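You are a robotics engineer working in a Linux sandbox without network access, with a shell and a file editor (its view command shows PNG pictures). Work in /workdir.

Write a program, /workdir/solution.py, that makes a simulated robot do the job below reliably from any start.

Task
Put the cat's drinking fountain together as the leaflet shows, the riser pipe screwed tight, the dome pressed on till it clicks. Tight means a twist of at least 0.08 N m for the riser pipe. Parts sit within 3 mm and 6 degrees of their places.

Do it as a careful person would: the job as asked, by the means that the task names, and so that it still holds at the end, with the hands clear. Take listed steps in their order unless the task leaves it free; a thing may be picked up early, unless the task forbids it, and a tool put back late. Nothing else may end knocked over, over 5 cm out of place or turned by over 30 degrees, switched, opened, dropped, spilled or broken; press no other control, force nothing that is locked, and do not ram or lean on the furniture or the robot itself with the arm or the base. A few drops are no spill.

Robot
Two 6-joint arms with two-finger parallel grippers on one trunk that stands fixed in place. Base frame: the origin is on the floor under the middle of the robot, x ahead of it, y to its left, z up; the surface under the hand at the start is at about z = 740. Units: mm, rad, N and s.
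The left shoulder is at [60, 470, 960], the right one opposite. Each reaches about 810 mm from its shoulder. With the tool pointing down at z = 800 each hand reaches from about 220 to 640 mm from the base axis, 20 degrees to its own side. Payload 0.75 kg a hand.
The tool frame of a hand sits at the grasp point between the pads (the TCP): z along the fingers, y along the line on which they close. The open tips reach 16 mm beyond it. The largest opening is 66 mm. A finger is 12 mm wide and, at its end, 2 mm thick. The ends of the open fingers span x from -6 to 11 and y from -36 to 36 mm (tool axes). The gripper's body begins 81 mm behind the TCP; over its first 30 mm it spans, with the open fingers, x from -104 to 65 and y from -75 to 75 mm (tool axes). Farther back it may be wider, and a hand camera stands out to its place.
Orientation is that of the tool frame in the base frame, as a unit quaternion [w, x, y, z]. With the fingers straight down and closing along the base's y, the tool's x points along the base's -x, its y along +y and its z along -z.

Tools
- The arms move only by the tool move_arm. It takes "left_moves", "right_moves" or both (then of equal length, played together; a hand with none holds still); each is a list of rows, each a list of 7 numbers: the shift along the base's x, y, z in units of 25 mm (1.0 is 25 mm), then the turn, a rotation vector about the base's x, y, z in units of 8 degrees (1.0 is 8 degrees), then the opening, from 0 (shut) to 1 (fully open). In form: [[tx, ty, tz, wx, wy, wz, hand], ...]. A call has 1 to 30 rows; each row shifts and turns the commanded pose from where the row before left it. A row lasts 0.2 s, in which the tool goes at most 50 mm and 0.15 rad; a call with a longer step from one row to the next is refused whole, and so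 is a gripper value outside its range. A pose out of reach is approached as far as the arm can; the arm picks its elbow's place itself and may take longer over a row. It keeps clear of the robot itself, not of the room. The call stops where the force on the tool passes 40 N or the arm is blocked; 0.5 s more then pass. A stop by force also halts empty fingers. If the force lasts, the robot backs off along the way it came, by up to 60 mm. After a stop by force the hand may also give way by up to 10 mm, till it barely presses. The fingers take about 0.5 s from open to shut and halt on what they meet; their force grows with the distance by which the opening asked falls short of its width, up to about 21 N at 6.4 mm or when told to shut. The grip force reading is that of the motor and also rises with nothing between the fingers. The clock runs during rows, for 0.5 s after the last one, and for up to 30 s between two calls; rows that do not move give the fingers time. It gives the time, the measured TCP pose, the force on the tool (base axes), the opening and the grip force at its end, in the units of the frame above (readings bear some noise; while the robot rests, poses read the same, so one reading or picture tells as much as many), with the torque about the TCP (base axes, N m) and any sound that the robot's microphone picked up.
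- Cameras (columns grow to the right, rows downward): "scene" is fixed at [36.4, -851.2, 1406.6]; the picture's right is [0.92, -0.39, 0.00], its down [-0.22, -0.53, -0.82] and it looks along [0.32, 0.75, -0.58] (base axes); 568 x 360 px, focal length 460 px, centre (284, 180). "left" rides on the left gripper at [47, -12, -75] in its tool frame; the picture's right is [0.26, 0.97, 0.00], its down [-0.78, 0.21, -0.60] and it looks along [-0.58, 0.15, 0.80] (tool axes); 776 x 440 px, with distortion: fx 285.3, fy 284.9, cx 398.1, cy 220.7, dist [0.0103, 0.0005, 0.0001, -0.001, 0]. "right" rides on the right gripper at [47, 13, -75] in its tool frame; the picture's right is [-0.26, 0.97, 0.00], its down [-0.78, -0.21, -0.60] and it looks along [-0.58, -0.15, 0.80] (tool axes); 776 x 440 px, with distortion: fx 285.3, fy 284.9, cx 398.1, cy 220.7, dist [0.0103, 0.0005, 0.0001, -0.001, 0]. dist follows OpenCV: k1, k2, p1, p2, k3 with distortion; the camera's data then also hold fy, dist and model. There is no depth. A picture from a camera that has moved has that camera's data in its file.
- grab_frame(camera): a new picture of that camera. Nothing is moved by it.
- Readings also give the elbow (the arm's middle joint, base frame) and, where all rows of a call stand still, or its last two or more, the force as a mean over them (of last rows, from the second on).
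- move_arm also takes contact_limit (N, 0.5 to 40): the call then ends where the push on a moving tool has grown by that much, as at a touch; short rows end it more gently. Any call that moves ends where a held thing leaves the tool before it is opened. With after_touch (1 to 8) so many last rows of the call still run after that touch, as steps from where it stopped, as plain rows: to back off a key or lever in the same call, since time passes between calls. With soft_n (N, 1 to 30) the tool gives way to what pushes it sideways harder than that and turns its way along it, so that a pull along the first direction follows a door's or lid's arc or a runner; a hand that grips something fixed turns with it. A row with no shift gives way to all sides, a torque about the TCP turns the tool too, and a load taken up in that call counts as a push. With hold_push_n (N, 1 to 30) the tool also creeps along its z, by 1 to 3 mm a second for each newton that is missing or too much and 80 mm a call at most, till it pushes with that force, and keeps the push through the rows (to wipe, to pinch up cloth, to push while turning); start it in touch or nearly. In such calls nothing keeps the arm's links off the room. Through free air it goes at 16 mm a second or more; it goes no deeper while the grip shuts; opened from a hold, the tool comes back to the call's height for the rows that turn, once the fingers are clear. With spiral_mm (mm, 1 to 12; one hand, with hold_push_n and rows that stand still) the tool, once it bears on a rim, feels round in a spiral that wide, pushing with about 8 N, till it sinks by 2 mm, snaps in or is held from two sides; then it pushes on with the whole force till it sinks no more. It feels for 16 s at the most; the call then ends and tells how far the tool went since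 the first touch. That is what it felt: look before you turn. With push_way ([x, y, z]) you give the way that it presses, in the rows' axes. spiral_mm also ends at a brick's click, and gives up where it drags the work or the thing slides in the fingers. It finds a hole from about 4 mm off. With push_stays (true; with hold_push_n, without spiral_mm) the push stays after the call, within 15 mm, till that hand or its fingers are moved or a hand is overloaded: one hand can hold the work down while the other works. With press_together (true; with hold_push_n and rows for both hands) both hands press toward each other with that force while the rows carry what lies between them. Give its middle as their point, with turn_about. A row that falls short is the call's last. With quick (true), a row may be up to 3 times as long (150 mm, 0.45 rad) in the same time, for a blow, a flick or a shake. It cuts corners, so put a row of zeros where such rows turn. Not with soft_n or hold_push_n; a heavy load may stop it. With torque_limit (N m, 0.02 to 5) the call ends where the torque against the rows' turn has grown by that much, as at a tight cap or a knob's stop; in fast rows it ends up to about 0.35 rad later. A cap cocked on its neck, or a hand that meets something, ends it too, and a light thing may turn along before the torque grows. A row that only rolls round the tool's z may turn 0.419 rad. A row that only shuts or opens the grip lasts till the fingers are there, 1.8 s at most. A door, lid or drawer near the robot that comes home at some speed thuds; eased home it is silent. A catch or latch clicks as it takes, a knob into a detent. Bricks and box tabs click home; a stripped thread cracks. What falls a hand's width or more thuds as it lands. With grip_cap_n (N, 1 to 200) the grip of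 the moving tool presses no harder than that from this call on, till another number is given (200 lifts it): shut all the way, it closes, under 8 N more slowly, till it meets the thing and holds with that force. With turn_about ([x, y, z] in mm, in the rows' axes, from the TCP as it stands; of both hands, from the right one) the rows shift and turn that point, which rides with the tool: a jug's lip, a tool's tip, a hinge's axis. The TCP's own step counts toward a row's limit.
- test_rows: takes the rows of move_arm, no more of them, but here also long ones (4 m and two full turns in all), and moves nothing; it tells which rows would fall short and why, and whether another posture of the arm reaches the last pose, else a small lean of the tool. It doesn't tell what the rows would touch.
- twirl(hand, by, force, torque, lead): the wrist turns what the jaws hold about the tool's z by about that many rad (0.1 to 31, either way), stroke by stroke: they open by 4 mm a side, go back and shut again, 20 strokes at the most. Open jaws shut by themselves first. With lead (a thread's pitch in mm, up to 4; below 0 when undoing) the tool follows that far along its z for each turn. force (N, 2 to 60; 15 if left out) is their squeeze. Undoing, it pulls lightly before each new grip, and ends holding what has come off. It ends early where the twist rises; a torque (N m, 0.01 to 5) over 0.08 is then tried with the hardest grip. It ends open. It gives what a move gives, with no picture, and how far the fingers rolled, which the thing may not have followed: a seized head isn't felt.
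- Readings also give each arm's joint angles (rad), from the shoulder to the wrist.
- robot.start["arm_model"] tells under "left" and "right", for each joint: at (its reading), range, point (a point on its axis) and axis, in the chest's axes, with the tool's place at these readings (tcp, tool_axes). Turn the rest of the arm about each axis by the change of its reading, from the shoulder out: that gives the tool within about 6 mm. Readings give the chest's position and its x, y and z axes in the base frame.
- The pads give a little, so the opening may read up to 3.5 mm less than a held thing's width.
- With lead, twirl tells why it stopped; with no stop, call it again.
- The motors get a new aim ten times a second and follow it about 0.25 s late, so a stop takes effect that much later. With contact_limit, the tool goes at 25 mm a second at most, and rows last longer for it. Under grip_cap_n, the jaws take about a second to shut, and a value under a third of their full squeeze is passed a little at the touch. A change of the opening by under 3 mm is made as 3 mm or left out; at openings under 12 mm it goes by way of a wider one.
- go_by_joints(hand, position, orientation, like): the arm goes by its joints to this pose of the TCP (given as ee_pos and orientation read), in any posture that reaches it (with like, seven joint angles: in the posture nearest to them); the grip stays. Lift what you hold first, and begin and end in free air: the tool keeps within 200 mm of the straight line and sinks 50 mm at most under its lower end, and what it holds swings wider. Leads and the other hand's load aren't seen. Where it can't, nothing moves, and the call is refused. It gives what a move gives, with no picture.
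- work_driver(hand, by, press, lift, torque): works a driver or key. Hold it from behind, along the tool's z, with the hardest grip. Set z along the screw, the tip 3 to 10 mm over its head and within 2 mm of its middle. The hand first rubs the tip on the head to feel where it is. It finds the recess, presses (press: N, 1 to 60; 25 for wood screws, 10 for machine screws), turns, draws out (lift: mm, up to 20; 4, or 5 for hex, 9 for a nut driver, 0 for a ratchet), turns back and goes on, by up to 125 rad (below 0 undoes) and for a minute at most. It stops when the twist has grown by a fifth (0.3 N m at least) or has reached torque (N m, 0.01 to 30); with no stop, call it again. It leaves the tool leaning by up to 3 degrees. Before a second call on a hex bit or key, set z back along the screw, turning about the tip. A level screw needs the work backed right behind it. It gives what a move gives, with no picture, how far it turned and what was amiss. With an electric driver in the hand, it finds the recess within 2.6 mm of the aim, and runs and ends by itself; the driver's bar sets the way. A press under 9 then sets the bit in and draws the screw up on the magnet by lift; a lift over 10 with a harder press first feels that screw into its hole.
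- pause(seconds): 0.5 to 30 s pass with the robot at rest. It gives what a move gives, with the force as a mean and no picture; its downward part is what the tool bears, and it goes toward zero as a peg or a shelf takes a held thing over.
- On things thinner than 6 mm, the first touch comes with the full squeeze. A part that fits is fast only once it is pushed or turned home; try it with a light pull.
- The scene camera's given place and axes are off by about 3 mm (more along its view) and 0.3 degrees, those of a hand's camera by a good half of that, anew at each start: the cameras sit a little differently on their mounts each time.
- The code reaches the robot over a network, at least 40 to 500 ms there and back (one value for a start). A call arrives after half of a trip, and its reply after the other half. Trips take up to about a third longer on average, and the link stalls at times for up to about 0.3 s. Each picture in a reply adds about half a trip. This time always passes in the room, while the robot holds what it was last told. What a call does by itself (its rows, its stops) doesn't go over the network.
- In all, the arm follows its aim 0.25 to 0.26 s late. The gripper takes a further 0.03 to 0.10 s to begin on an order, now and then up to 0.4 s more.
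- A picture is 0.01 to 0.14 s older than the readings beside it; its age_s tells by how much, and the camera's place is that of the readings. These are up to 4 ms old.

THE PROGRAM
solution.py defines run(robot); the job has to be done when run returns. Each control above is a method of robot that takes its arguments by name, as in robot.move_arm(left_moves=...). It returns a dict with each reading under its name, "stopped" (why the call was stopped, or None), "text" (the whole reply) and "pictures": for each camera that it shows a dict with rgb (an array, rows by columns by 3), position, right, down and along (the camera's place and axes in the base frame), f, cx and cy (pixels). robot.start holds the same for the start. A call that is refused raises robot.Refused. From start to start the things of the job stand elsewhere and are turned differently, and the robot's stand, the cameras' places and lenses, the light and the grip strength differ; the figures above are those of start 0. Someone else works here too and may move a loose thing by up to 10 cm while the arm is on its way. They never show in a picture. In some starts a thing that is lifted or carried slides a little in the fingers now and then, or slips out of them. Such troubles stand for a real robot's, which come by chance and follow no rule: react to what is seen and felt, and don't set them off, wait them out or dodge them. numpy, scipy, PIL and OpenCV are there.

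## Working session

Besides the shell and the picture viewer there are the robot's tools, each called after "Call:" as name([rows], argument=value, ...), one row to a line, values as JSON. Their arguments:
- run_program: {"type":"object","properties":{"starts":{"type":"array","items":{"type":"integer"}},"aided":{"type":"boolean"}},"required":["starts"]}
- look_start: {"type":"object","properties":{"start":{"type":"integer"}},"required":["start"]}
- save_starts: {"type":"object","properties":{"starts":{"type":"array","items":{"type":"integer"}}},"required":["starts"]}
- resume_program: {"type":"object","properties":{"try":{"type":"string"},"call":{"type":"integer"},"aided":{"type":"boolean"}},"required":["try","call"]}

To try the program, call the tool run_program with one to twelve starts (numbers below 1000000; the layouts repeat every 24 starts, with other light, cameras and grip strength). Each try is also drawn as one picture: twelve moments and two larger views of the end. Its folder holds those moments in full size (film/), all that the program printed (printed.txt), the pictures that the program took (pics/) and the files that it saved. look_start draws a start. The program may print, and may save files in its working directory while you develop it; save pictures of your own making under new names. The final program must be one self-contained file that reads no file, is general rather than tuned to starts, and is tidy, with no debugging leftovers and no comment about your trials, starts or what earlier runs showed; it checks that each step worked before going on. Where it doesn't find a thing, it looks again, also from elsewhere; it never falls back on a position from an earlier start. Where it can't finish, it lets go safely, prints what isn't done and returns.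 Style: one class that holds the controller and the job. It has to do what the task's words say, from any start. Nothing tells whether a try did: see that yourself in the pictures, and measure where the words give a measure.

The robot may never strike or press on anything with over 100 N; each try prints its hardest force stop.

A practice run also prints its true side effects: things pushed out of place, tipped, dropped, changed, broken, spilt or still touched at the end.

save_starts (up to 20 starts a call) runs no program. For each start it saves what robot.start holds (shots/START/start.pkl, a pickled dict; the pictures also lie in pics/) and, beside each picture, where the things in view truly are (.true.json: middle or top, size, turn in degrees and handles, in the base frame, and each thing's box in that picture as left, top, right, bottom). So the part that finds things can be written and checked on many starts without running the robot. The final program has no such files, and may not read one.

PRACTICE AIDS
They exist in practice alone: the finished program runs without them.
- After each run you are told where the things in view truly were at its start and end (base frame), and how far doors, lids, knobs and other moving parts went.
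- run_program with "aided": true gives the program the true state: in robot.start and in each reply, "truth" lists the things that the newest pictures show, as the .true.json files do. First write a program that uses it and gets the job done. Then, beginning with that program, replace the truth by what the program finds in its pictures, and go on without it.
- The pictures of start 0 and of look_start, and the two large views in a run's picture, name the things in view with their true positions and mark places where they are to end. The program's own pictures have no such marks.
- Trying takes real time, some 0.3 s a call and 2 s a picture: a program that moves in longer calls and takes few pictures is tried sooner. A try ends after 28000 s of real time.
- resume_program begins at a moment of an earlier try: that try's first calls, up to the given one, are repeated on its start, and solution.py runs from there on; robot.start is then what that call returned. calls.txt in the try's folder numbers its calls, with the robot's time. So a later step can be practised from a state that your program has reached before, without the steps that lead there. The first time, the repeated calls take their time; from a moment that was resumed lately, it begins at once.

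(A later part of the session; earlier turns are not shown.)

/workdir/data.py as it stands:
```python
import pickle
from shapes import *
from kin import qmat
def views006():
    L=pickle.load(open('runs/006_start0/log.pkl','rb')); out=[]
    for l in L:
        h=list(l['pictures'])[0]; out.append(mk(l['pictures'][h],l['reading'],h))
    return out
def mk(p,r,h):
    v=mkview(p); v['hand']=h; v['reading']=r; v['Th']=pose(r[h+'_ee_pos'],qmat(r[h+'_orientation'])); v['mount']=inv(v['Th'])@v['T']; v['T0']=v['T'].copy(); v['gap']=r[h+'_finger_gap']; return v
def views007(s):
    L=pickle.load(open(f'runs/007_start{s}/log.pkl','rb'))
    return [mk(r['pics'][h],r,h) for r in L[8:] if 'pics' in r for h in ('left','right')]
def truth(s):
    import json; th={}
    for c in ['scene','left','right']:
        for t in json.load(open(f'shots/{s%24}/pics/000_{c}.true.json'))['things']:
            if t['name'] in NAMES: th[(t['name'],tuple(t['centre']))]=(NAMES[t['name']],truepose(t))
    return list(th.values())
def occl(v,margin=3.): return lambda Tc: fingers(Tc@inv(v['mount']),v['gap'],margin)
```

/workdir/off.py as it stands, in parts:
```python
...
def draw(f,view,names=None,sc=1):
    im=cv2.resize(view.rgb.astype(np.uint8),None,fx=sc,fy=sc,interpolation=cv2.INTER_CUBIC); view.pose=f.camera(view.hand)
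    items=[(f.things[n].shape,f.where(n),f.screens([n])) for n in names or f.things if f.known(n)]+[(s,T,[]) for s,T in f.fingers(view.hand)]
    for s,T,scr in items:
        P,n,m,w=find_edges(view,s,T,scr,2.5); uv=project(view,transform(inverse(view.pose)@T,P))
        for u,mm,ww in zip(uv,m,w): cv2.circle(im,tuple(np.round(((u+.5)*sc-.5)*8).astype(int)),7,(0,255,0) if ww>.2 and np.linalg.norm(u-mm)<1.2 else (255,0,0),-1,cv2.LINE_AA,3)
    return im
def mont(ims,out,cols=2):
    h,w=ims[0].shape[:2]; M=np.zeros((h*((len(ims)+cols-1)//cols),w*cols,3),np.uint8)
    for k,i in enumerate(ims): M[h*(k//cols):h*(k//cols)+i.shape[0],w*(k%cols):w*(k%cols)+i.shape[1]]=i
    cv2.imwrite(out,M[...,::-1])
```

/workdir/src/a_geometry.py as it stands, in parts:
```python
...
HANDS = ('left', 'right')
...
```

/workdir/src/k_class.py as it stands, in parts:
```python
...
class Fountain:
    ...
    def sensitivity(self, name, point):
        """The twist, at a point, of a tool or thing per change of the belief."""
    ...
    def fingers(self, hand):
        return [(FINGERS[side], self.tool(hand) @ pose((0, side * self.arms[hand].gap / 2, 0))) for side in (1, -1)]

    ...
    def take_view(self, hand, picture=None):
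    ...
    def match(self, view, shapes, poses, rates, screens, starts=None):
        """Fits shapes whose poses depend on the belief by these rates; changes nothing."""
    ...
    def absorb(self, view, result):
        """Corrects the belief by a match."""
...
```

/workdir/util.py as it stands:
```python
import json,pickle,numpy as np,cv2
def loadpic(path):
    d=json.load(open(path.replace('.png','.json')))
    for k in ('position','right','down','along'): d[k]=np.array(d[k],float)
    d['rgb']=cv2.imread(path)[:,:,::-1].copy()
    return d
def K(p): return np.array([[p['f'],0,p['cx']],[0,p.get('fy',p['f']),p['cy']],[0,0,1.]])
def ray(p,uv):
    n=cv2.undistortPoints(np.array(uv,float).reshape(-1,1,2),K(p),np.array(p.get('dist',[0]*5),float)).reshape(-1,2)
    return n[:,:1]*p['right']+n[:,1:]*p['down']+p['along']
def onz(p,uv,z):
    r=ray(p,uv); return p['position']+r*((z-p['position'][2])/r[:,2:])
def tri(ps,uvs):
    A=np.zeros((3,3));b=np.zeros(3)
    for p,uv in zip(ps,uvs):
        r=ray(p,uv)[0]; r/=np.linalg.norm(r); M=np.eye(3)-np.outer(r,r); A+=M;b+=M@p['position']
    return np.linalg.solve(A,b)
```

```bash
cd /workdir; cat src/m_motion.py; cat off.py; cat t2.py; cat dev1.py
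```

```text
    # ------------------------------------------------------------------------------------------ motion

    def take_readings(self, reply):
        self.reply = reply
        for hand, arm in self.arms.items():
            q = np.array(reply[hand + '_joint angles'])[[0, 1, 3, 4, 5, 6]] * JOINT_SIGNS[hand]
            J, miss = jacobian(hand, q)[:3], reply[hand + '_ee_pos'] - forward(hand, q)[:3, 3]
            arm.read = q + J.T @ np.linalg.solve(J @ J.T + 1e4 * np.eye(3), miss)
            arm.gap = reply[hand + '_finger_gap']
            self.note_joints(hand, arm.read + arm.read_bias)

    def find_aim(self, hand):
        """Tells from the motors' torque where the robot holds the command, which some calls move."""
        arm = self.arms[hand]
        _, axes, points = chain(hand, arm.q)
        torque = (np.cross(axes, points[3] - points) @ self.reply[hand + '_contact_force'] / 1000
                  + axes @ self.reply[hand + '_wrist_torque'])
        arm.aim = forward(hand, arm.q - SAG * weight_torque(hand, arm.q) - COMPLIANCE * torque)
        arm.lead[:, 0] = 0
        arm.lead_cov[:, 0, :] = arm.lead_cov[:, :, 0] = 0
        arm.lead_cov[:, 0, 0] = .004 ** 2

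    def drive(self, hand, path, free=True, **options):
        """Plays joint waypoints, each led by what its joints need to overcome weight and friction."""
        arm = self.arms[hand]
        start = arm.q.copy()
        steps = np.diff(np.vstack([start, path]), axis=0)
        ways = np.clip(steps / 1e-4, -1, 1)
        rows = []
        for q, way in zip(np.vstack([start, path]), np.vstack([ways[:1], ways])):
            aim = forward(hand, q - SAG * weight_torque(hand, q) + arm.lead[:, 0] + way * arm.lead[:, 1])
            twist = difference(aim, arm.aim)
            parts = int(max(np.linalg.norm(twist[:3]) / 49, np.linalg.norm(twist[3:]) / .148)) + 1
            rows += [[*(twist[:3] / 25 / parts), *(np.degrees(twist[3:]) / 8 / parts), arm.opening / FULL_OPENING]] * parts
            arm.aim = aim
        for first in range(0, len(rows), 30):
            self.take_readings(self.robot.move_arm(**{hand + '_moves': rows[first:first + 30]}, **options))
            if self.reply['stopped'] or 'out of reach' in self.reply['text']:
                self.find_aim(hand)
                return False
        if free:
            self.learn_lead(hand, ways[-1], path[-1] - arm.q, arm.q - start)
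        return True

    def learn_lead(self, hand, way, miss, moved):
        """Filters each joint's steady offset and its slack from how far it ended short."""
        arm = self.arms[hand]
        arm.lead_cov += np.diag([1, .1]) * (.0005 ** 2 + .002 ** 2 * np.linalg.norm(moved))
        for j in range(6):
            slipped = np.sign(way[j] if abs(way[j]) == 1 else moved[j] * (abs(moved[j]) > .002))
            if slipped:
                h = np.array([1, slipped])
                gain = arm.lead_cov[j] @ h / (h @ arm.lead_cov[j] @ h + .001 ** 2 + (.01 * moved[j]) ** 2)
                arm.lead[j] += gain * np.clip(miss[j] + (way[j] - slipped) * arm.lead[j, 1], -.01, .01)
                arm.lead_cov[j] -= np.outer(gain, h @ arm.lead_cov[j])
        arm.lead[:, 1] = np.clip(arm.lead[:, 1], .4 * SLACK, 2 * SLACK)

    def line(self, hand, start, goal, step):
        """Joint waypoints of a straight move that eases out and keeps the wrist's roll within its range."""
        rolls = [self.joints_for(hand, T)[5] for T in (start, goal)]
        ends = [T @ pose(rotation=rot_z(-roll)) for T, roll in zip((start, goal), rolls)]
        twist, roll = difference(ends[1], ends[0]), rolls[1] - rolls[0]
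        turn = np.linalg.norm(twist[3:] + roll * goal[:3, 2])
        count = int(max(np.linalg.norm(twist[:3]) / step, turn / min(.13, step / 150))) + 1
        shares = np.r_[np.arange(1, count), count - .5, count - .2, count] / count
        return [self.joints_for(hand, nudged(ends[0], s * twist) @ pose(rotation=rot_z(rolls[0] + s * roll))) for s in shares]

    def move(self, hand, *goals, step=35., **options):
        """Takes the true tool through these poses; step is the way per row."""
        path = []
        for start, goal in zip((self.tool(hand),) + goals, goals):
            path += self.line(hand, start, goal, step)
        return self.drive(hand, path, **options)
"""offline helpers"""
import pickle,json,time,sys,glob
src=''.join(open(f).read() for f in sorted(glob.glob('/workdir/src/*.py')))
exec(compile(src,'main','exec'))
np.set_printoptions(precision=1,suppress=True,linewidth=200)
NAMES={'fountain basin':'basin','water pump':'pump','foam block':'foam','filter deck':'deck','carbon filter':'filter','drinking dish':'dish','spacer':'spacer','cascade saucer':'saucer','riser pipe':'pipe','bubbler dome':'dome','dish tray':'tray','filter tray':'tray'}
def draw(f,view,names=None,sc=1):
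    im=cv2.resize(view.rgb.astype(np.uint8),None,fx=sc,fy=sc,interpolation=cv2.INTER_CUBIC); view.pose=f.camera(view.hand)
    items=[(f.things[n].shape,f.where(n),f.screens([n])) for n in names or f.things if f.known(n)]+[(s,T,[]) for s,T in f.fingers(view.hand)]
    for s,T,scr in items:
        P,n,m,w=find_edges(view,s,T,scr,2.5); uv=project(view,transform(inverse(view.pose)@T,P))
        for u,mm,ww in zip(uv,m,w): cv2.circle(im,tuple(np.round(((u+.5)*sc-.5)*8).astype(int)),7,(0,255,0) if ww>.2 and np.linalg.norm(u-mm)<1.2 else (255,0,0),-1,cv2.LINE_AA,3)
    return im
def mont(ims,out,cols=2):
    h,w=ims[0].shape[:2]; M=np.zeros((h*((len(ims)+cols-1)//cols),w*cols,3),np.uint8)
    for k,i in enumerate(ims): M[h*(k//cols):h*(k//cols)+i.shape[0],w*(k%cols):w*(k%cols)+i.shape[1]]=i
    cv2.imwrite(out,M[...,::-1])
from off import *
s=int(sys.argv[1]); L=pickle.load(open(f'runs/008_start{s}/log.pkl','rb'))
f=Fountain(Record(start=pickle.load(open(f'shots/{s}/start.pkl','rb')))); f.note=lambda n,x,y,sc,v:print('      ',n,round(x),round(y),sc.count,round(sc.share,2),round(v,2))
ims=[]; TR={}
for l in L:
    for t in l['truth'] if isinstance(l['truth'],list) else l['truth']['things']: TR[t['name'],tuple(t['centre'])]=t
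for l in L:
    t0=time.time(); f.take_readings(l['reply']); v=f.take_view(l['hand'],l['pic'])
    seen=f.observe(v,THINGS); print(l['hand'],'seen',seen)
    for n in THINGS[:12]:
        if not f.known(n) and f.detect(v,n): print('   found',n)
    for n,m in (('tray 1','deck'),('tray 2','dish')):
        if not f.known(n) and f.known(m) and f.detect(v,n,[f.where(m)[:2,3]],90): print('   found',n)
    print('   t',round(time.time()-t0,1)); ims.append(draw(f,v))
for n in THINGS:
    if f.known(n):
        T=f.where(n); t=min((t for t in TR.values() if NAMES[t['name']]==n.split()[0]),key=lambda t:np.hypot(*(T[:2,3]-t['centre'][:2])))
        print(n,T[:3,3]-[*t['centre'][:2],t['foot_top_z'][0]],round((np.degrees(yaw_of(T))-t['yaw']+45)%90-45,1))
for a in f.arms.values(): print(a.error*np.r_[[1000]*12,1,1,1,[1000]*3,1,1,1,[1000]*3])
mont(ims[:6],'pics/a.png'); mont(ims[6:],'pics/b.png')

import pickle, time
np.set_printoptions(precision=1,suppress=True,linewidth=200)
def run(robot):
    f=Fountain(robot); log=[]; t0=time.time(); h='right'; a=f.arms[h]
    f.move('left',pointing_down((300,380,1000),0,0))
    f.move(h,pointing_down((300,-20,860),1.,0))
    def go(tag,*ds):
        rows=[[*(np.array(d[:3])/25),*(np.degrees(np.array(d[3:] or (0,0,0))/1000)/8),1] for d in ds]
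        r=robot.move_arm(right_moves=rows); print(tag,ds[-1],len(ds),np.array(r[h+'_ee_pos']),(np.array(r[h+'_joint angles'])[[0,1,3,4,5,6]]*1000).round(),r[h+'_contact_force'],r[h+'_wrist_torque'],r['clock'])
    for k in range(6): go('a',(25,0,0)); go('a',(-25,0,0))
    for k in range(3): go('b',*[(2.5,0,0)]*10); go('b',*[(-2.5,0,0)]*10)
    for k in range(3): go('c',*[(0,0,0)]*8)
    for k in range(16): go('d',(-.5,0,0))
    go('e',(0,0,-15))
    for k in range(12): go('e',(0,0,-.5))
    for k in range(4): go('f',(0,0,0,0,0,60)); go('f',(0,0,0,0,0,-60))
```

```bash
cd /workdir; sed -i "s/if NAMES\[t\['name'\]\]==/if NAMES.get(t['name'])==/" t2.py; OMP_NUM_THREADS=1 python t2.py 1 2>&1 | tail -120
```

```text
       basin 370 500 200 0.16 0.87
       dish 340 568 85 0.11 0.56
       dish 554 -166 44 0.25 0.52
       dish 486 390 117 0.09 0.7
       pipe 338 540 41 0.22 1.0
       pipe 478 4 27 0.19 0.72
       pipe 484 -120 37 0.14 0.87
       dome 591 -139 19 0.32 0.96
       dome 456 17 24 0.25 0.8
       dome 342 554 30 0.23 1.0
       spacer 561 -208 20 0.55 0.95
       spacer 614 -252 20 0.2 1.0
       spacer 610 -156 18 0.33 0.9
   t 1.8
left seen ['deck', 'filter 1', 'filter 2', 'foam 1', 'pump', 'tray 1']
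       basin 580 -110 125 0.34 0.74
       basin 660 500 166 0.21 0.79
       basin 460 30 130 0.74 0.72
   found basin
       dish 468 152 86 0.15 0.55
       dish 526 388 114 0.1 0.6
       dish 490 388 124 0.29 0.66
       pipe 508 4 34 0.24 0.9
       pipe 578 -104 23 0.17 0.58
       pipe 552 10 27 0.26 0.66
       dome 447 131 29 0.03 0.86
       dome 495 -67 23 0.22 0.79
       dome 534 -61 25 0.24 0.86
       spacer 717 -252 20 0.45 1.0
       spacer 600 -159 16 0.38 0.68
       spacer 540 -7 26 0.42 1.0
   t 2.2
left seen ['basin', 'deck', 'filter 1', 'filter 2', 'pump', 'tray 1']
       dish 568 -8 83 0.33 0.67
       dish 738 568 110 0.08 0.88
       dish 526 388 99 0.19 0.51
       pipe 552 14 25 0.36 0.62
       pipe 644 18 26 0.15 0.78
       pipe 516 8 35 0.2 0.85
       dome 645 -7 21 0.48 0.72
       dome 564 -55 26 0.23 0.89
       dome 555 554 30 0.2 1.0
       spacer 717 -247 18 0.44 0.9
       spacer 537 -5 26 0.5 1.0
       spacer 593 14 23 0.22 0.81
   t 1.1
right seen ['basin', 'saucer']
       dish 670 -326 113 0.82 0.91
       dish 350 -324 138 0.28 0.81
       dish 720 -436 55 0.25 0.57
   found dish
       pipe 474 -348 40 0.78 1.0
       pipe 456 -214 40 0.2 1.0
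       pipe 418 -258 40 0.22 1.0
   found pipe
       dome 513 -418 21 1.0 0.79
       dome 552 -337 22 0.27 0.78
       dome 507 -22 21 0.43 0.81
   found dome
       spacer 738 -457 15 0.13 0.48
       spacer 677 -457 10 0.2 0.52
       spacer 211 -642 24 0.25 1.0
       tray 2 660 -322 78 0.94 0.62
   found tray 2
   t 1.2
right seen []
       spacer 530 247 18 0.44 0.9
       spacer 437 243 20 0.5 1.0
       spacer 362 182 10 0.3 0.55
   t 0.3
right seen ['dome', 'tray 2']
       spacer 547 161 15 0.6 0.64
       spacer 467 -467 27 0.11 1.0
       spacer 425 -460 28 0.14 1.0
   t 0.6
right seen ['basin', 'dish', 'saucer', 'pipe', 'dome', 'tray 2']
       spacer 558 168 23 0.39 1.0
       spacer 439 -462 28 0.07 1.0
       spacer 549 -464 28 0.11 1.0
   t 0.6
right seen ['basin', 'deck', 'dish', 'saucer', 'tray 2']
       spacer 635 91 15 0.2 0.46
       spacer 738 -441 7 0.43 0.15
       spacer 519 -462 29 0.14 0.93
   t 0.4
left seen ['deck', 'filter 1', 'filter 2', 'pipe', 'foam 1', 'pump', 'tray 1', 'tray 2']
       spacer 528 -460 17 0.0 0.81
       spacer 449 -376 19 0.42 0.95
       spacer 481 -443 3 0.0 0.1
   t 0.5
left seen ['tray 1', 'tray 2']
       spacer 533 -252 21 0.52 0.81
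       spacer 682 -175 20 0.5 0.83
       spacer 738 -212 8 0.62 0.14
   t 0.5
right seen ['dish', 'saucer', 'pipe', 'tray 2']
       spacer 673 -457 2 0.5 0.27
       spacer 411 -287 25 0.16 0.77
       spacer 738 -441 17 0.0 0.86
   t 0.4
right seen []
       spacer 544 257 21 0.43 0.84
       spacer 540 327 14 0.36 0.58
       spacer 437 285 23 0.3 0.89
   t 0.8
basin [-27.    7.6   0. ] 0.9
deck [-4.1  9.4  0.3] -0.4
dish [-8.8 18.7 -0.8] 2.6
saucer [-11.2  10.6  -2.3] 2.8
filter 1 [-4.1 10.9  0.8] -0.5
filter 2 [-3.5 11.7  0.8] -0.6
pipe [-7.9 10.7  2.7] 13.7
dome [-4.1 11.7 -0.6] 3.7
foam 1 [-5.  10.4  0.4] -0.3
foam 2 [-5.6 12.   1.7] -0.4
pump [-4.9 10.3 -0.1] -0.1
tray 1 [-8.4 11.  -0.1] -0.4
tray 2 [-15.8  18.9   0.1] 2.4
[-16.7  -3.7  11.1  49.    5.4  25.    0.    0.4   0.5   5.2 -10.7   0.    1.    3.7  -2.2  -2.8  -0.7  -0.4  -0.1  -0.   -0.1  -0.2   0.1   0.1]
[31.6 -6.2 25.1 16.2 -5.1 -9.8  0.  -0.4 -0.1 11.   6.5  0.  -0.7 -4.6 -1.8 -1.6 -2.   0.6 -0.7 -0.1 -0.  -0.3  0.8 -0.8]
```

View /workdir/pics/a.png

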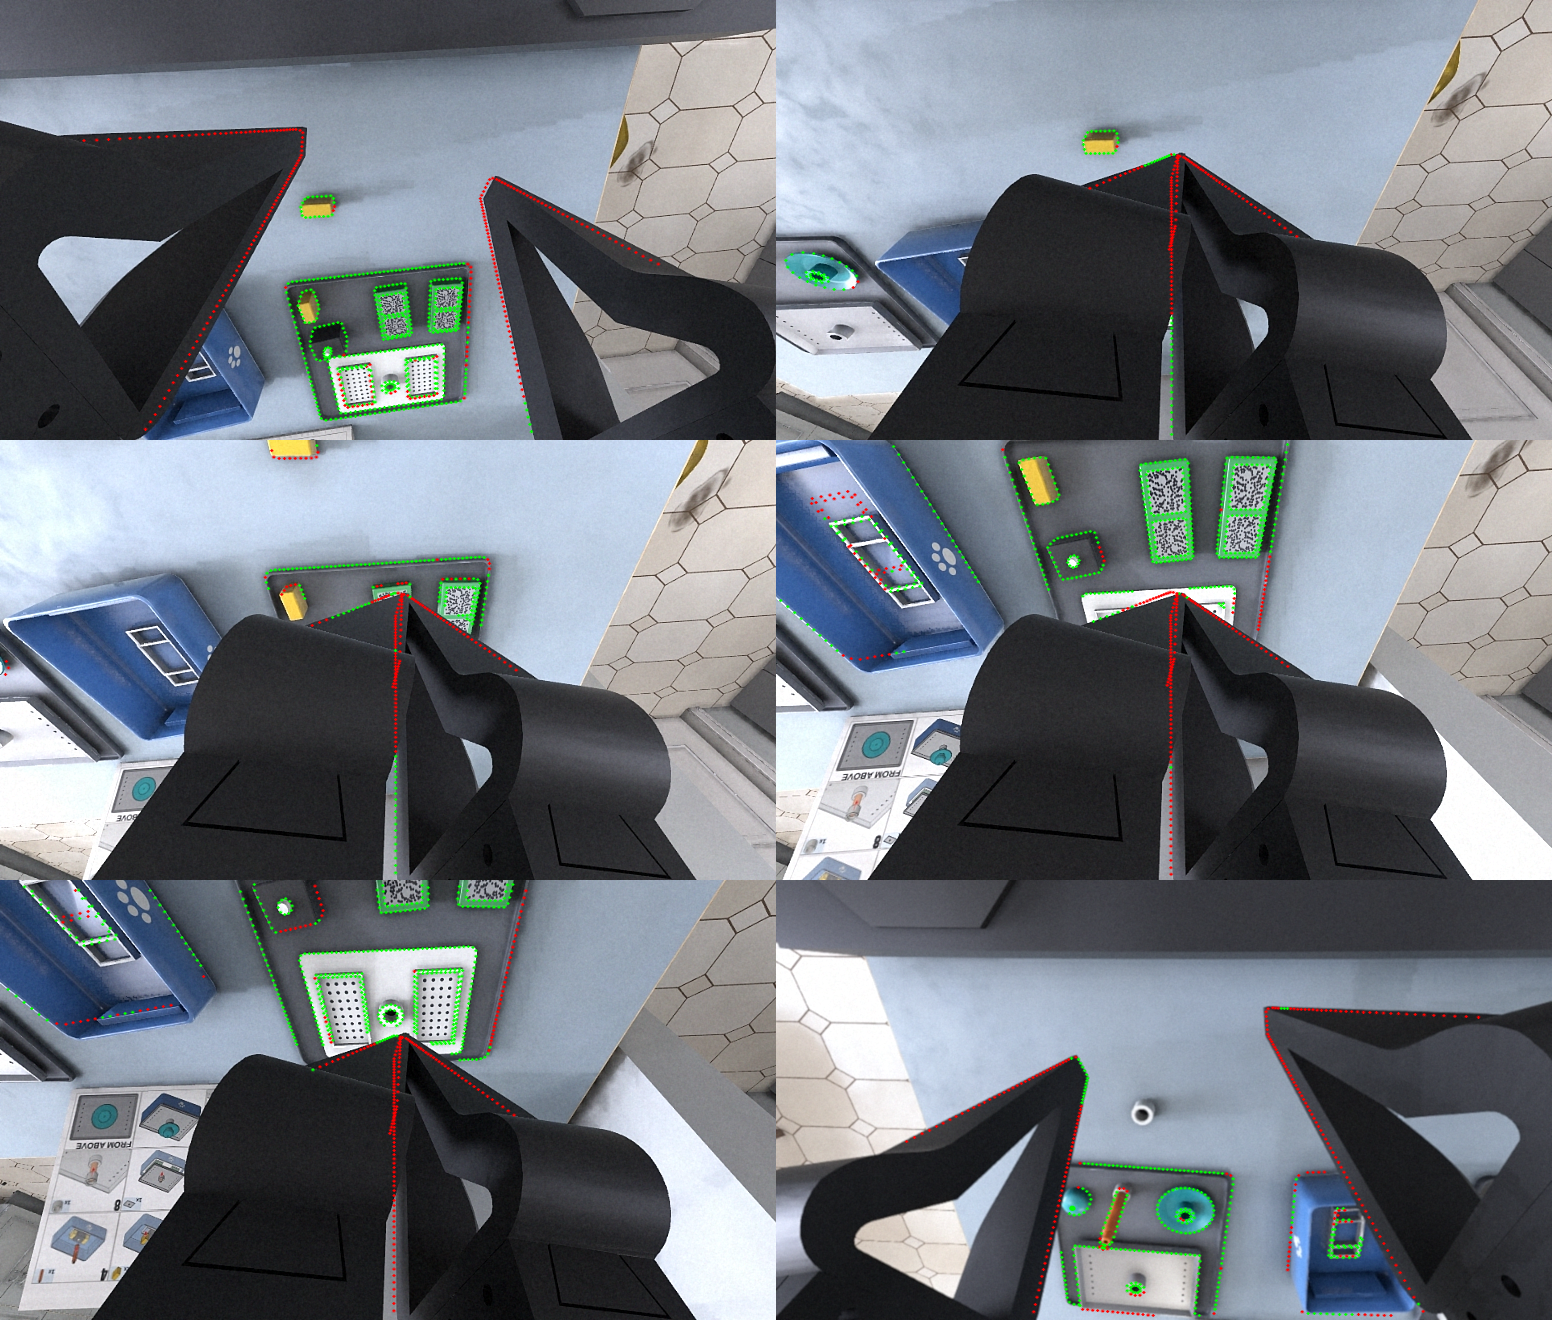

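View /workdir/pics/b.png

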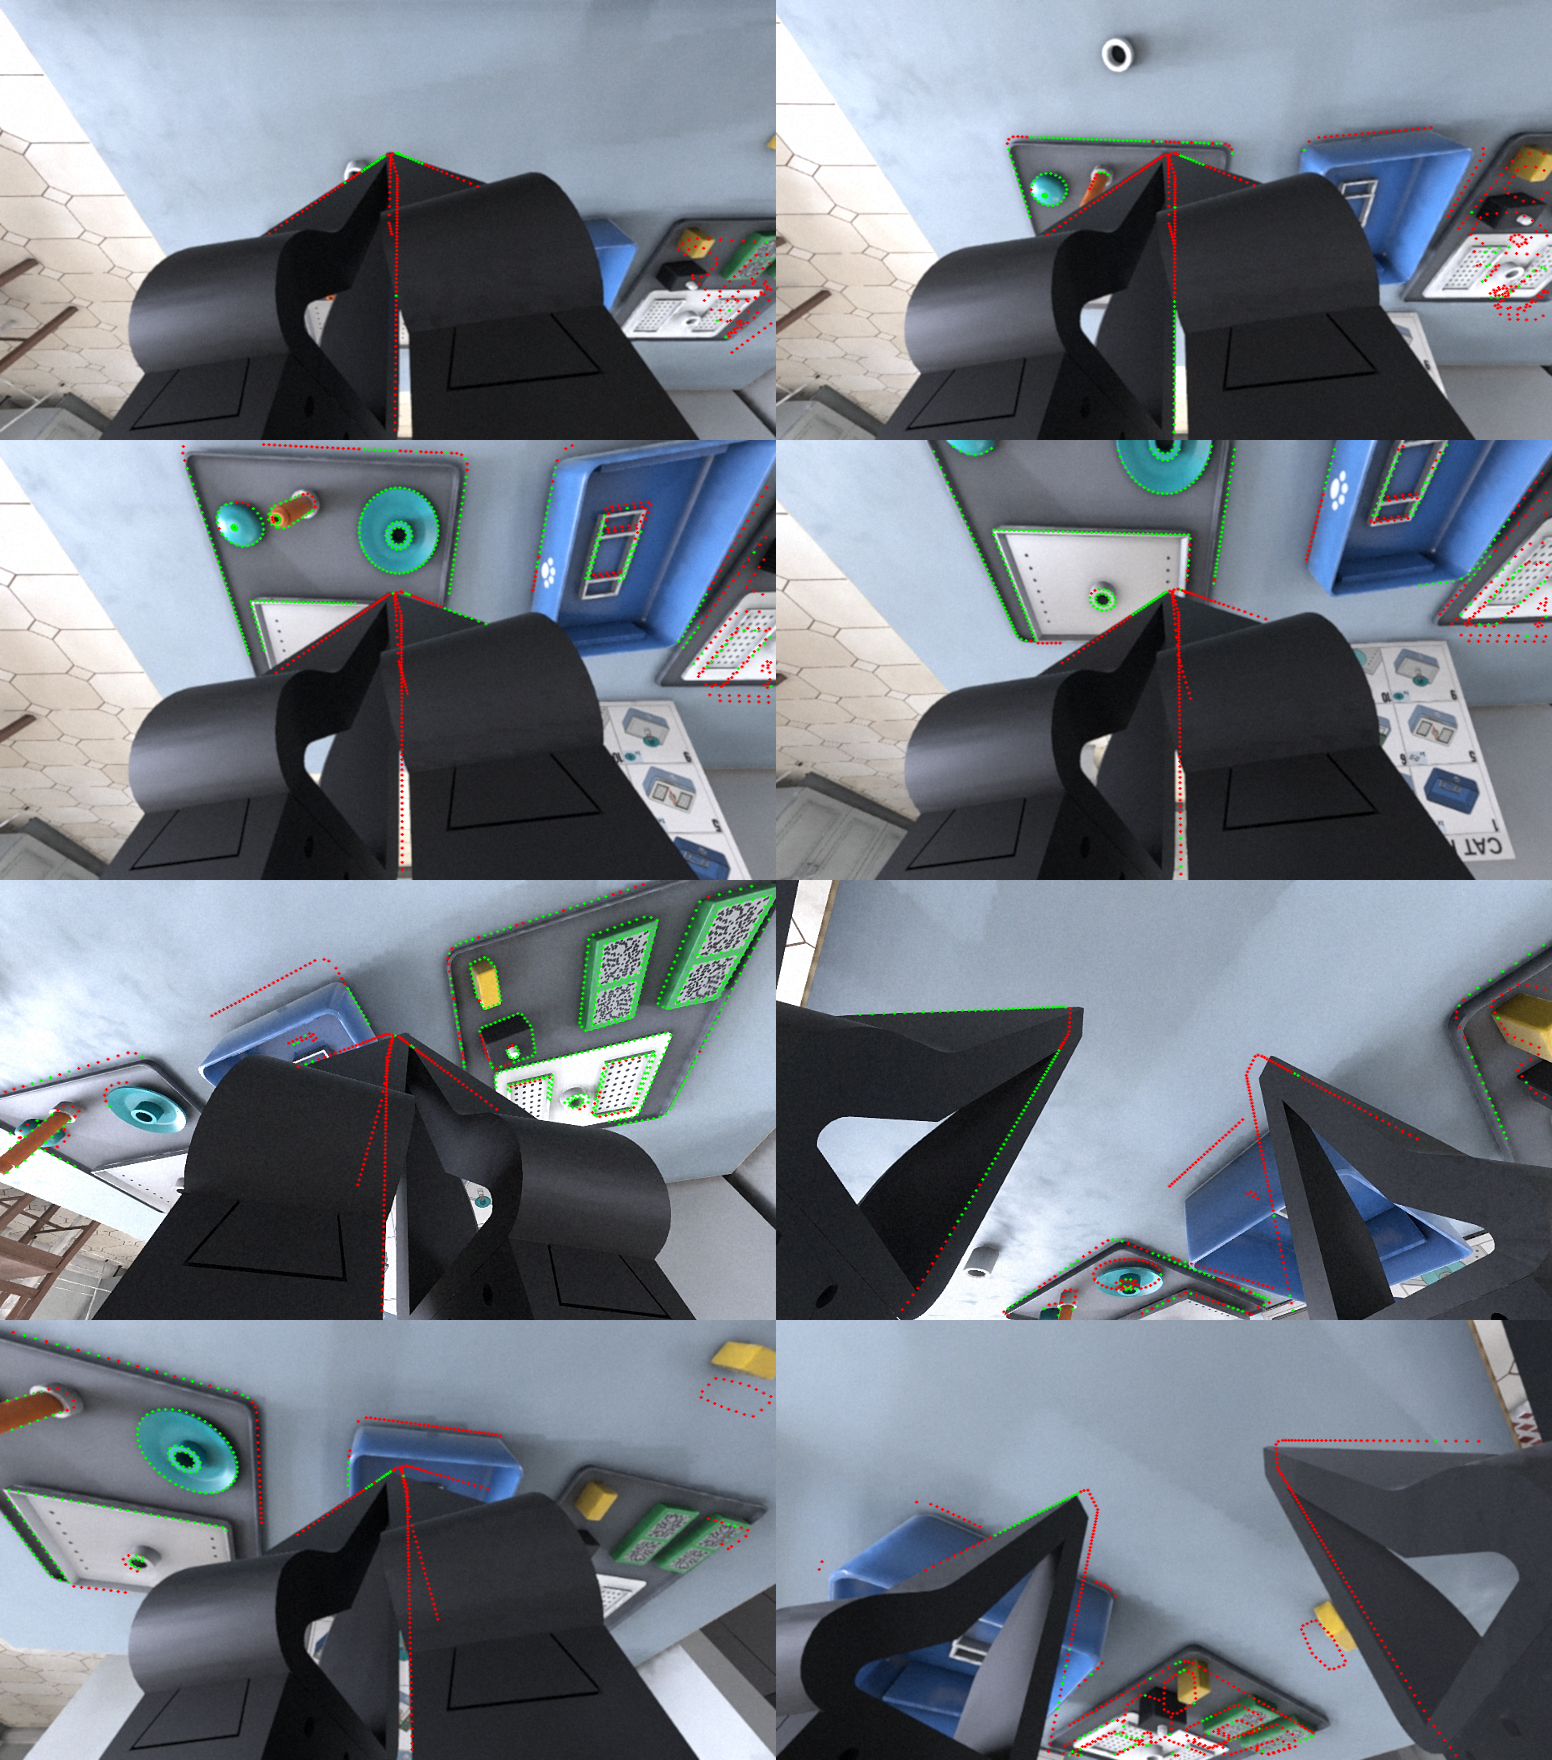

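```bash
cd /workdir; cat > t3.py <<'E'
from off import *
np.set_printoptions(precision=2)
R={h:[] for h in HANDS}; ims=[]
for s in range(24):
    st=pickle.load(open(f'shots/{s}/start.pkl','rb')); f=Fountain(Record(start=st))
    for h in HANDS:
        v=f.take_view(h,st['pictures'][h]); 
        for it in range(1):
            shapes,poses=zip(*f.fingers(h)); 
            r=f.match(v,list(shapes),list(poses),[f.sensitivity(h,T[:3,3]) for T in poses],[],list(poses))
        f.absorb(v,r); a=f.arms[h]; e=a.error[MOUNT]*[1,1,1,1e3,1e3,1e3]; R[h].append(e)
        sd=np.sqrt(np.diag(f.covariance)[a.slot+12:a.slot+18])*[1,1,1,1e3,1e3,1e3]
        print(s,h,a.gap,[(c.count,round(c.share,2)) for c in r.scores],e,sd)
        if s<3: ims.append(draw(f,v))
for h in HANDS: print(np.median(R[h],0),np.std(R[h],0))
mont(ims,'pics/a.png')
E
OMP_NUM_THREADS=1 python t3.py
```

```text
0 left 66.1 [(91, np.float64(0.86)), (98, np.float64(0.92))] [ 1.41  2.26 -4.73  0.55 -0.72 -1.37] [0.35 0.36 0.42 2.14 2.2  2.25]
0 right 66.1 [(100, np.float64(0.92)), (91, np.float64(0.95))] [ 0.52  0.68 -3.04 -0.8  -2.35  0.55] [0.28 0.32 0.41 2.11 2.17 2.24]
1 left 66.0 [(91, np.float64(0.93)), (100, np.float64(0.88))] [-0.02 -1.31 -3.51  1.02 -0.84 -0.72] [0.3  0.32 0.41 2.12 2.21 2.23]
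1 right 66.0 [(99, np.float64(0.74)), (91, np.float64(0.91))] [ 0.73 -0.15 -3.9  -1.51 -0.85  1.44] [0.3  0.33 0.42 2.16 2.19 2.23]
2 left 65.9 [(92, np.float64(0.84)), (99, np.float64(0.89))] [ 2.94  1.57 -3.51  1.   -0.66 -0.78] [0.3  0.34 0.43 2.15 2.19 2.27]
2 right 65.9 [(103, np.float64(0.83)), (95, np.float64(0.94))] [ 0.95 -2.17  1.89  0.66 -1.13 -7.5 ] [0.29 0.32 0.41 2.18 2.16 2.31]
3 left 66.1 [(92, np.float64(0.8)), (100, np.float64(0.94))] [ 1.66  1.34 -2.94 -0.93  2.75  0.36] [0.29 0.32 0.42 2.18 2.19 2.26]
3 right 66.1 [(99, np.float64(0.85)), (90, np.float64(0.92))] [ 0.94  0.21 -3.92 -1.51 -0.89  1.57] [0.31 0.34 0.42 2.14 2.23 2.26]
4 left 66.0 [(93, np.float64(0.9)), (103, np.float64(0.5))] [ 1.36  0.63  1.44  1.09 -2.73  0.17] [0.26 0.31 0.44 2.22 2.42 2.53]
4 right 66.0 [(100, np.float64(0.91)), (91, np.float64(0.92))] [ 0.21  1.55 -3.29 -0.73 -1.57  0.79] [0.29 0.32 0.42 2.13 2.17 2.23]
5 left 66.0 [(92, np.float64(0.82)), (101, np.float64(0.88))] [ 2.2   1.39 -2.7   0.29 -0.39 -1.5 ] [0.28 0.32 0.42 2.18 2.19 2.25]
5 right 66.0 [(107, np.float64(0.8)), (97, np.float64(0.94))] [-1.69 -1.    4.92 -0.49 -2.59 -6.82] [0.35 0.36 0.4  2.17 2.13 2.26]
6 left 66.1 [(94, np.float64(0.94)), (103, np.float64(0.84))] [-0.08  2.15  1.59  1.28 -0.4   6.6 ] [0.29 0.31 0.41 2.18 2.16 2.3 ]
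6 right 66.1 [(99, np.float64(0.81)), (91, np.float64(0.92))] [ 1.09 -0.48 -3.13 -1.01  0.18  0.33] [0.29 0.32 0.42 2.15 2.24 2.27]
7 left 65.9 [(91, np.float64(0.73)), (98, np.float64(0.92))] [ 1.16 -0.62 -3.87 -1.37 -0.66 -0.97] [0.31 0.34 0.43 2.22 2.22 2.26]
7 right 65.9 [(99, np.float64(0.83)), (91, np.float64(0.93))] [ 1.44 -0.97 -3.49 -0.22 -1.55  0.91] [0.3  0.33 0.42 2.14 2.18 2.26]
8 left 66.0 [(92, np.float64(0.89)), (99, np.float64(0.86))] [ 1.04 -0.46 -3.85  1.1  -1.61 -0.26] [0.3  0.33 0.41 2.12 2.18 2.23]
8 right 66.0 [(101, np.float64(0.76)), (92, np.float64(0.92))] [ 1.34 -0.03 -1.59  0.05 -2.65  0.04] [0.25 0.29 0.41 2.13 2.17 2.24]
9 left 66.0 [(98, np.float64(0.84)), (110, np.float64(0.95))] [-2.63 -0.09  9.3  -0.96  0.79 -9.45] [0.53 0.53 0.39 2.15 2.11 2.35]
9 right 66.0 [(99, np.float64(0.8)), (91, np.float64(0.91))] [ 1.32 -0.1  -3.14  0.4   1.84  1.19] [0.29 0.32 0.43 2.18 2.2  2.27]
10 left 66.0 [(92, np.float64(0.89)), (100, np.float64(0.92))] [ 1.19 -0.04 -2.13  2.47  0.43 -2.06] [0.26 0.3  0.41 2.14 2.17 2.24]
10 right 66.0 [(98, np.float64(0.67)), (91, np.float64(0.93))] [ 1.94 -1.54 -5.47 -0.29 -0.37  0.33] [0.37 0.38 0.45 2.2  2.25 2.25]
11 left 65.9 [(92, np.float64(0.92)), (100, np.float64(0.92))] [ 2.34  1.42 -3.31  0.4   0.73 -1.06] [0.29 0.33 0.42 2.12 2.2  2.27]
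11 right 65.9 [(98, np.float64(0.81)), (91, np.float64(0.9))] [ 1.66 -0.13 -5.15  0.7  -2.61 -1.24] [0.35 0.37 0.43 2.14 2.21 2.24]
12 left 66.0 [(95, np.float64(0.89)), (104, np.float64(0.85))] [ 0.51  1.05  2.49  0.99 -0.98  7.33] [0.29 0.33 0.41 2.19 2.14 2.28]
12 right 66.0 [(102, np.float64(0.52)), (93, np.float64(0.59))] [ 2.3  -0.5   0.18 -0.15 -2.73  0.66] [0.26 0.32 0.5  2.19 2.56 2.59]
13 left 66.1 [(91, np.float64(0.88)), (100, np.float64(0.92))] [ 1.96  0.19 -3.78 -0.6  -0.75  1.32] [0.3  0.34 0.42 2.13 2.18 2.26]
13 right 66.1 [(100, np.float64(0.9)), (92, np.float64(0.9))] [ 2.84 -1.93 -2.83 -0.32  1.02  1.89] [0.29 0.33 0.43 2.13 2.18 2.26]
14 left 66.0 [(91, np.float64(0.89)), (99, np.float64(0.91))] [ 0.35  0.39 -4.02  1.26 -0.02 -0.96] [0.31 0.33 0.42 2.14 2.19 2.24]
14 right 66.0 [(99, np.float64(0.66)), (90, np.float64(0.92))] [ 0.12  0.79 -3.77 -2.15 -0.89  1.2 ] [0.3  0.33 0.44 2.2  2.25 2.25]
15 left 66.0 [(92, np.float64(0.83)), (100, np.float64(0.89))] [ 3.49  0.48 -3.61 -0.91  2.32 -0.34] [0.3  0.36 0.43 2.18 2.18 2.26]
15 right 66.0 [(106, np.float64(0.83)), (96, np.float64(0.93))] [-0.6  -0.91  3.49 -1.59 -1.23 -6.67] [0.31 0.33 0.4  2.17 2.13 2.26]
16 left 65.9 [(91, np.float64(0.92)), (99, np.float64(0.93))] [ 1.5   0.24 -3.8   1.45 -1.47 -0.62] [0.31 0.34 0.42 2.14 2.18 2.26]
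16 right 65.9 [(100, np.float64(0.79)), (91, np.float64(0.9))] [ 0.59 -1.32 -2.89 -0.32 -1.37  1.14] [0.28 0.31 0.42 2.14 2.2  2.24]
17 left 66.0 [(92, np.float64(0.89)), (99, np.float64(0.9))] [ 0.52  0.13 -5.05  0.74 -1.2  -0.44] [0.34 0.36 0.41 2.11 2.2  2.23]
17 right 66.0 [(99, np.float64(0.86)), (91, np.float64(0.93))] [ 0.89  0.11 -3.84 -0.31 -0.47 -0.36] [0.31 0.33 0.41 2.12 2.24 2.24]
18 left 66.1 [(90, np.float64(0.9)), (98, np.float64(0.9))] [ 2.39 -0.11 -5.13  1.   -0.56 -1.44] [0.33 0.38 0.43 2.12 2.22 2.24]
18 right 66.1 [(104, np.float64(0.51)), (96, np.float64(0.91))] [ 0.13 -1.47  3.38 -0.91 -0.94  2.06] [0.3  0.33 0.44 2.18 2.35 2.55]
19 left 66.0 [(92, np.float64(0.95)), (100, np.float64(0.92))] [-0.03  0.73 -2.39  0.17 -0.23 -2.02] [0.27 0.3  0.4  2.1  2.18 2.24]
19 right 66.0 [(99, np.float64(0.78)), (91, np.float64(0.92))] [ 1.11 -0.52 -4.04  1.21 -1.38 -0.35] [0.31 0.34 0.42 2.13 2.21 2.25]
20 left 66.0 [(90, np.float64(0.91)), (99, np.float64(0.88))] [ 0.7   0.67 -5.16 -0.54 -1.13 -0.96] [0.34 0.36 0.41 2.12 2.23 2.24]
20 right 66.0 [(98, np.float64(0.81)), (89, np.float64(0.91))] [ 1.43  1.27 -4.31 -1.93  0.2   0.35] [0.32 0.35 0.44 2.19 2.21 2.26]
21 left 66.1 [(98, np.float64(0.83)), (108, np.float64(0.92))] [ -2.57  -0.4    7.     2.23  -0.72 -12.06] [0.46 0.5  0.4  2.14 2.15 2.35]
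21 right 66.1 [(103, np.float64(0.73)), (93, np.float64(0.89))] [ 1.41 -0.65  1.34 -1.47  1.85  1.37] [0.25 0.29 0.41 2.17 2.18 2.28]
22 left 66.0 [(93, np.float64(0.48)), (101, np.float64(0.92))] [ 2.49 -0.52 -0.99 -1.69  0.9  -3.54] [0.26 0.32 0.48 2.26 2.15 2.28]
22 right 66.0 [(99, np.float64(0.81)), (91, np.float64(0.91))] [ 2.68 -1.11 -3.72  0.63  1.14  0.98] [0.31 0.35 0.43 2.13 2.24 2.26]
23 left 66.0 [(97, np.float64(0.56)), (108, np.float64(0.96))] [-1.92 -0.12  7.33 -2.47  2.17 -9.2 ] [0.46 0.49 0.45 2.26 2.11 2.32]
23 right 66.0 [(101, np.float64(0.49)), (92, np.float64(0.9))] [ 2.34 -0.08 -0.33 -1.16 -0.33  1.01] [0.26 0.32 0.46 2.2  2.41 2.56]
[ 1.18  0.32 -3.41  0.64 -0.61 -0.96] [1.55 0.88 4.08 1.22 1.27 4.1 ]
[ 1.1  -0.49 -3.13 -0.41 -0.92  0.72] [1.   0.93 2.87 0.87 1.32 2.67]
```

```bash
cd /workdir; cat > t4.py <<'E'
from off import *
ims=[]
for s,h in ((9,'left'),(8,'left'),(21,'left'),(20,'left')):
    st=pickle.load(open(f'shots/{s}/start.pkl','rb')); f=Fountain(Record(start=st)); p=st['pictures'][h]
    print(s,{k:p[k] for k in p if k!='rgb'}, f.arms[h].mount.round(2)[:3,3])
    v=f.take_view(h,p); 
    shapes,poses=zip(*f.fingers(h)); 
    r=f.match(v,list(shapes),list(poses),[f.sensitivity(h,T[:3,3]) for T in poses],[],list(poses)); f.absorb(v,r)
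    v.rgb=255*(v.rgb/255)**.6
    ims.append(draw(f,v,sc=2)[200:620,350:1250])
mont(ims,'pics/a.png')
E
OMP_NUM_THREADS=1 python t4.py
```

```text
9 {'position': array([ 281.3,  118.8, 1128.2]), 'right': array([-0.3,  1. ,  0. ]), 'down': array([0.8, 0.2, 0.6]), 'along': array([ 0.6,  0.2, -0.8]), 'f': 285.3, 'cx': 398.1, 'cy': 220.7, 'fy': 284.9, 'dist': array([ 0.,  0.,  0., -0.,  0.]), 'model': 'radial', 'age_s': 0.101} [ 47.4 -13.3 -75.2]
8 {'position': array([ 224.7,   89.8, 1152.8]), 'right': array([-0.3,  1. ,  0. ]), 'down': array([0.8, 0.2, 0.6]), 'along': array([ 0.6,  0.2, -0.8]), 'f': 285.3, 'cx': 398.1, 'cy': 220.7, 'fy': 284.9, 'dist': array([ 0.,  0.,  0., -0.,  0.]), 'model': 'radial', 'age_s': 0.05} [ 46.7 -11.7 -74.7]
21 {'position': array([ 339.1,  297.3, 1135.1]), 'right': array([-0.3,  1. ,  0. ]), 'down': array([0.8, 0.2, 0.6]), 'along': array([ 0.6,  0.2, -0.8]), 'f': 285.3, 'cx': 398.1, 'cy': 220.7, 'fy': 284.9, 'dist': array([ 0.,  0.,  0., -0.,  0.]), 'model': 'radial', 'age_s': 0.041} [ 47.6 -12.1 -74.9]
20 {'position': array([ 336.5,  151.1, 1037.3]), 'right': array([-0.3,  1. ,  0. ]), 'down': array([0.8, 0.2, 0.6]), 'along': array([ 0.6,  0.2, -0.8]), 'f': 285.3, 'cx': 398.1, 'cy': 220.7, 'fy': 284.9, 'dist': array([ 0.,  0.,  0., -0.,  0.]), 'model': 'radial', 'age_s': 0.038} [ 48.1 -12.8 -74.6]
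```

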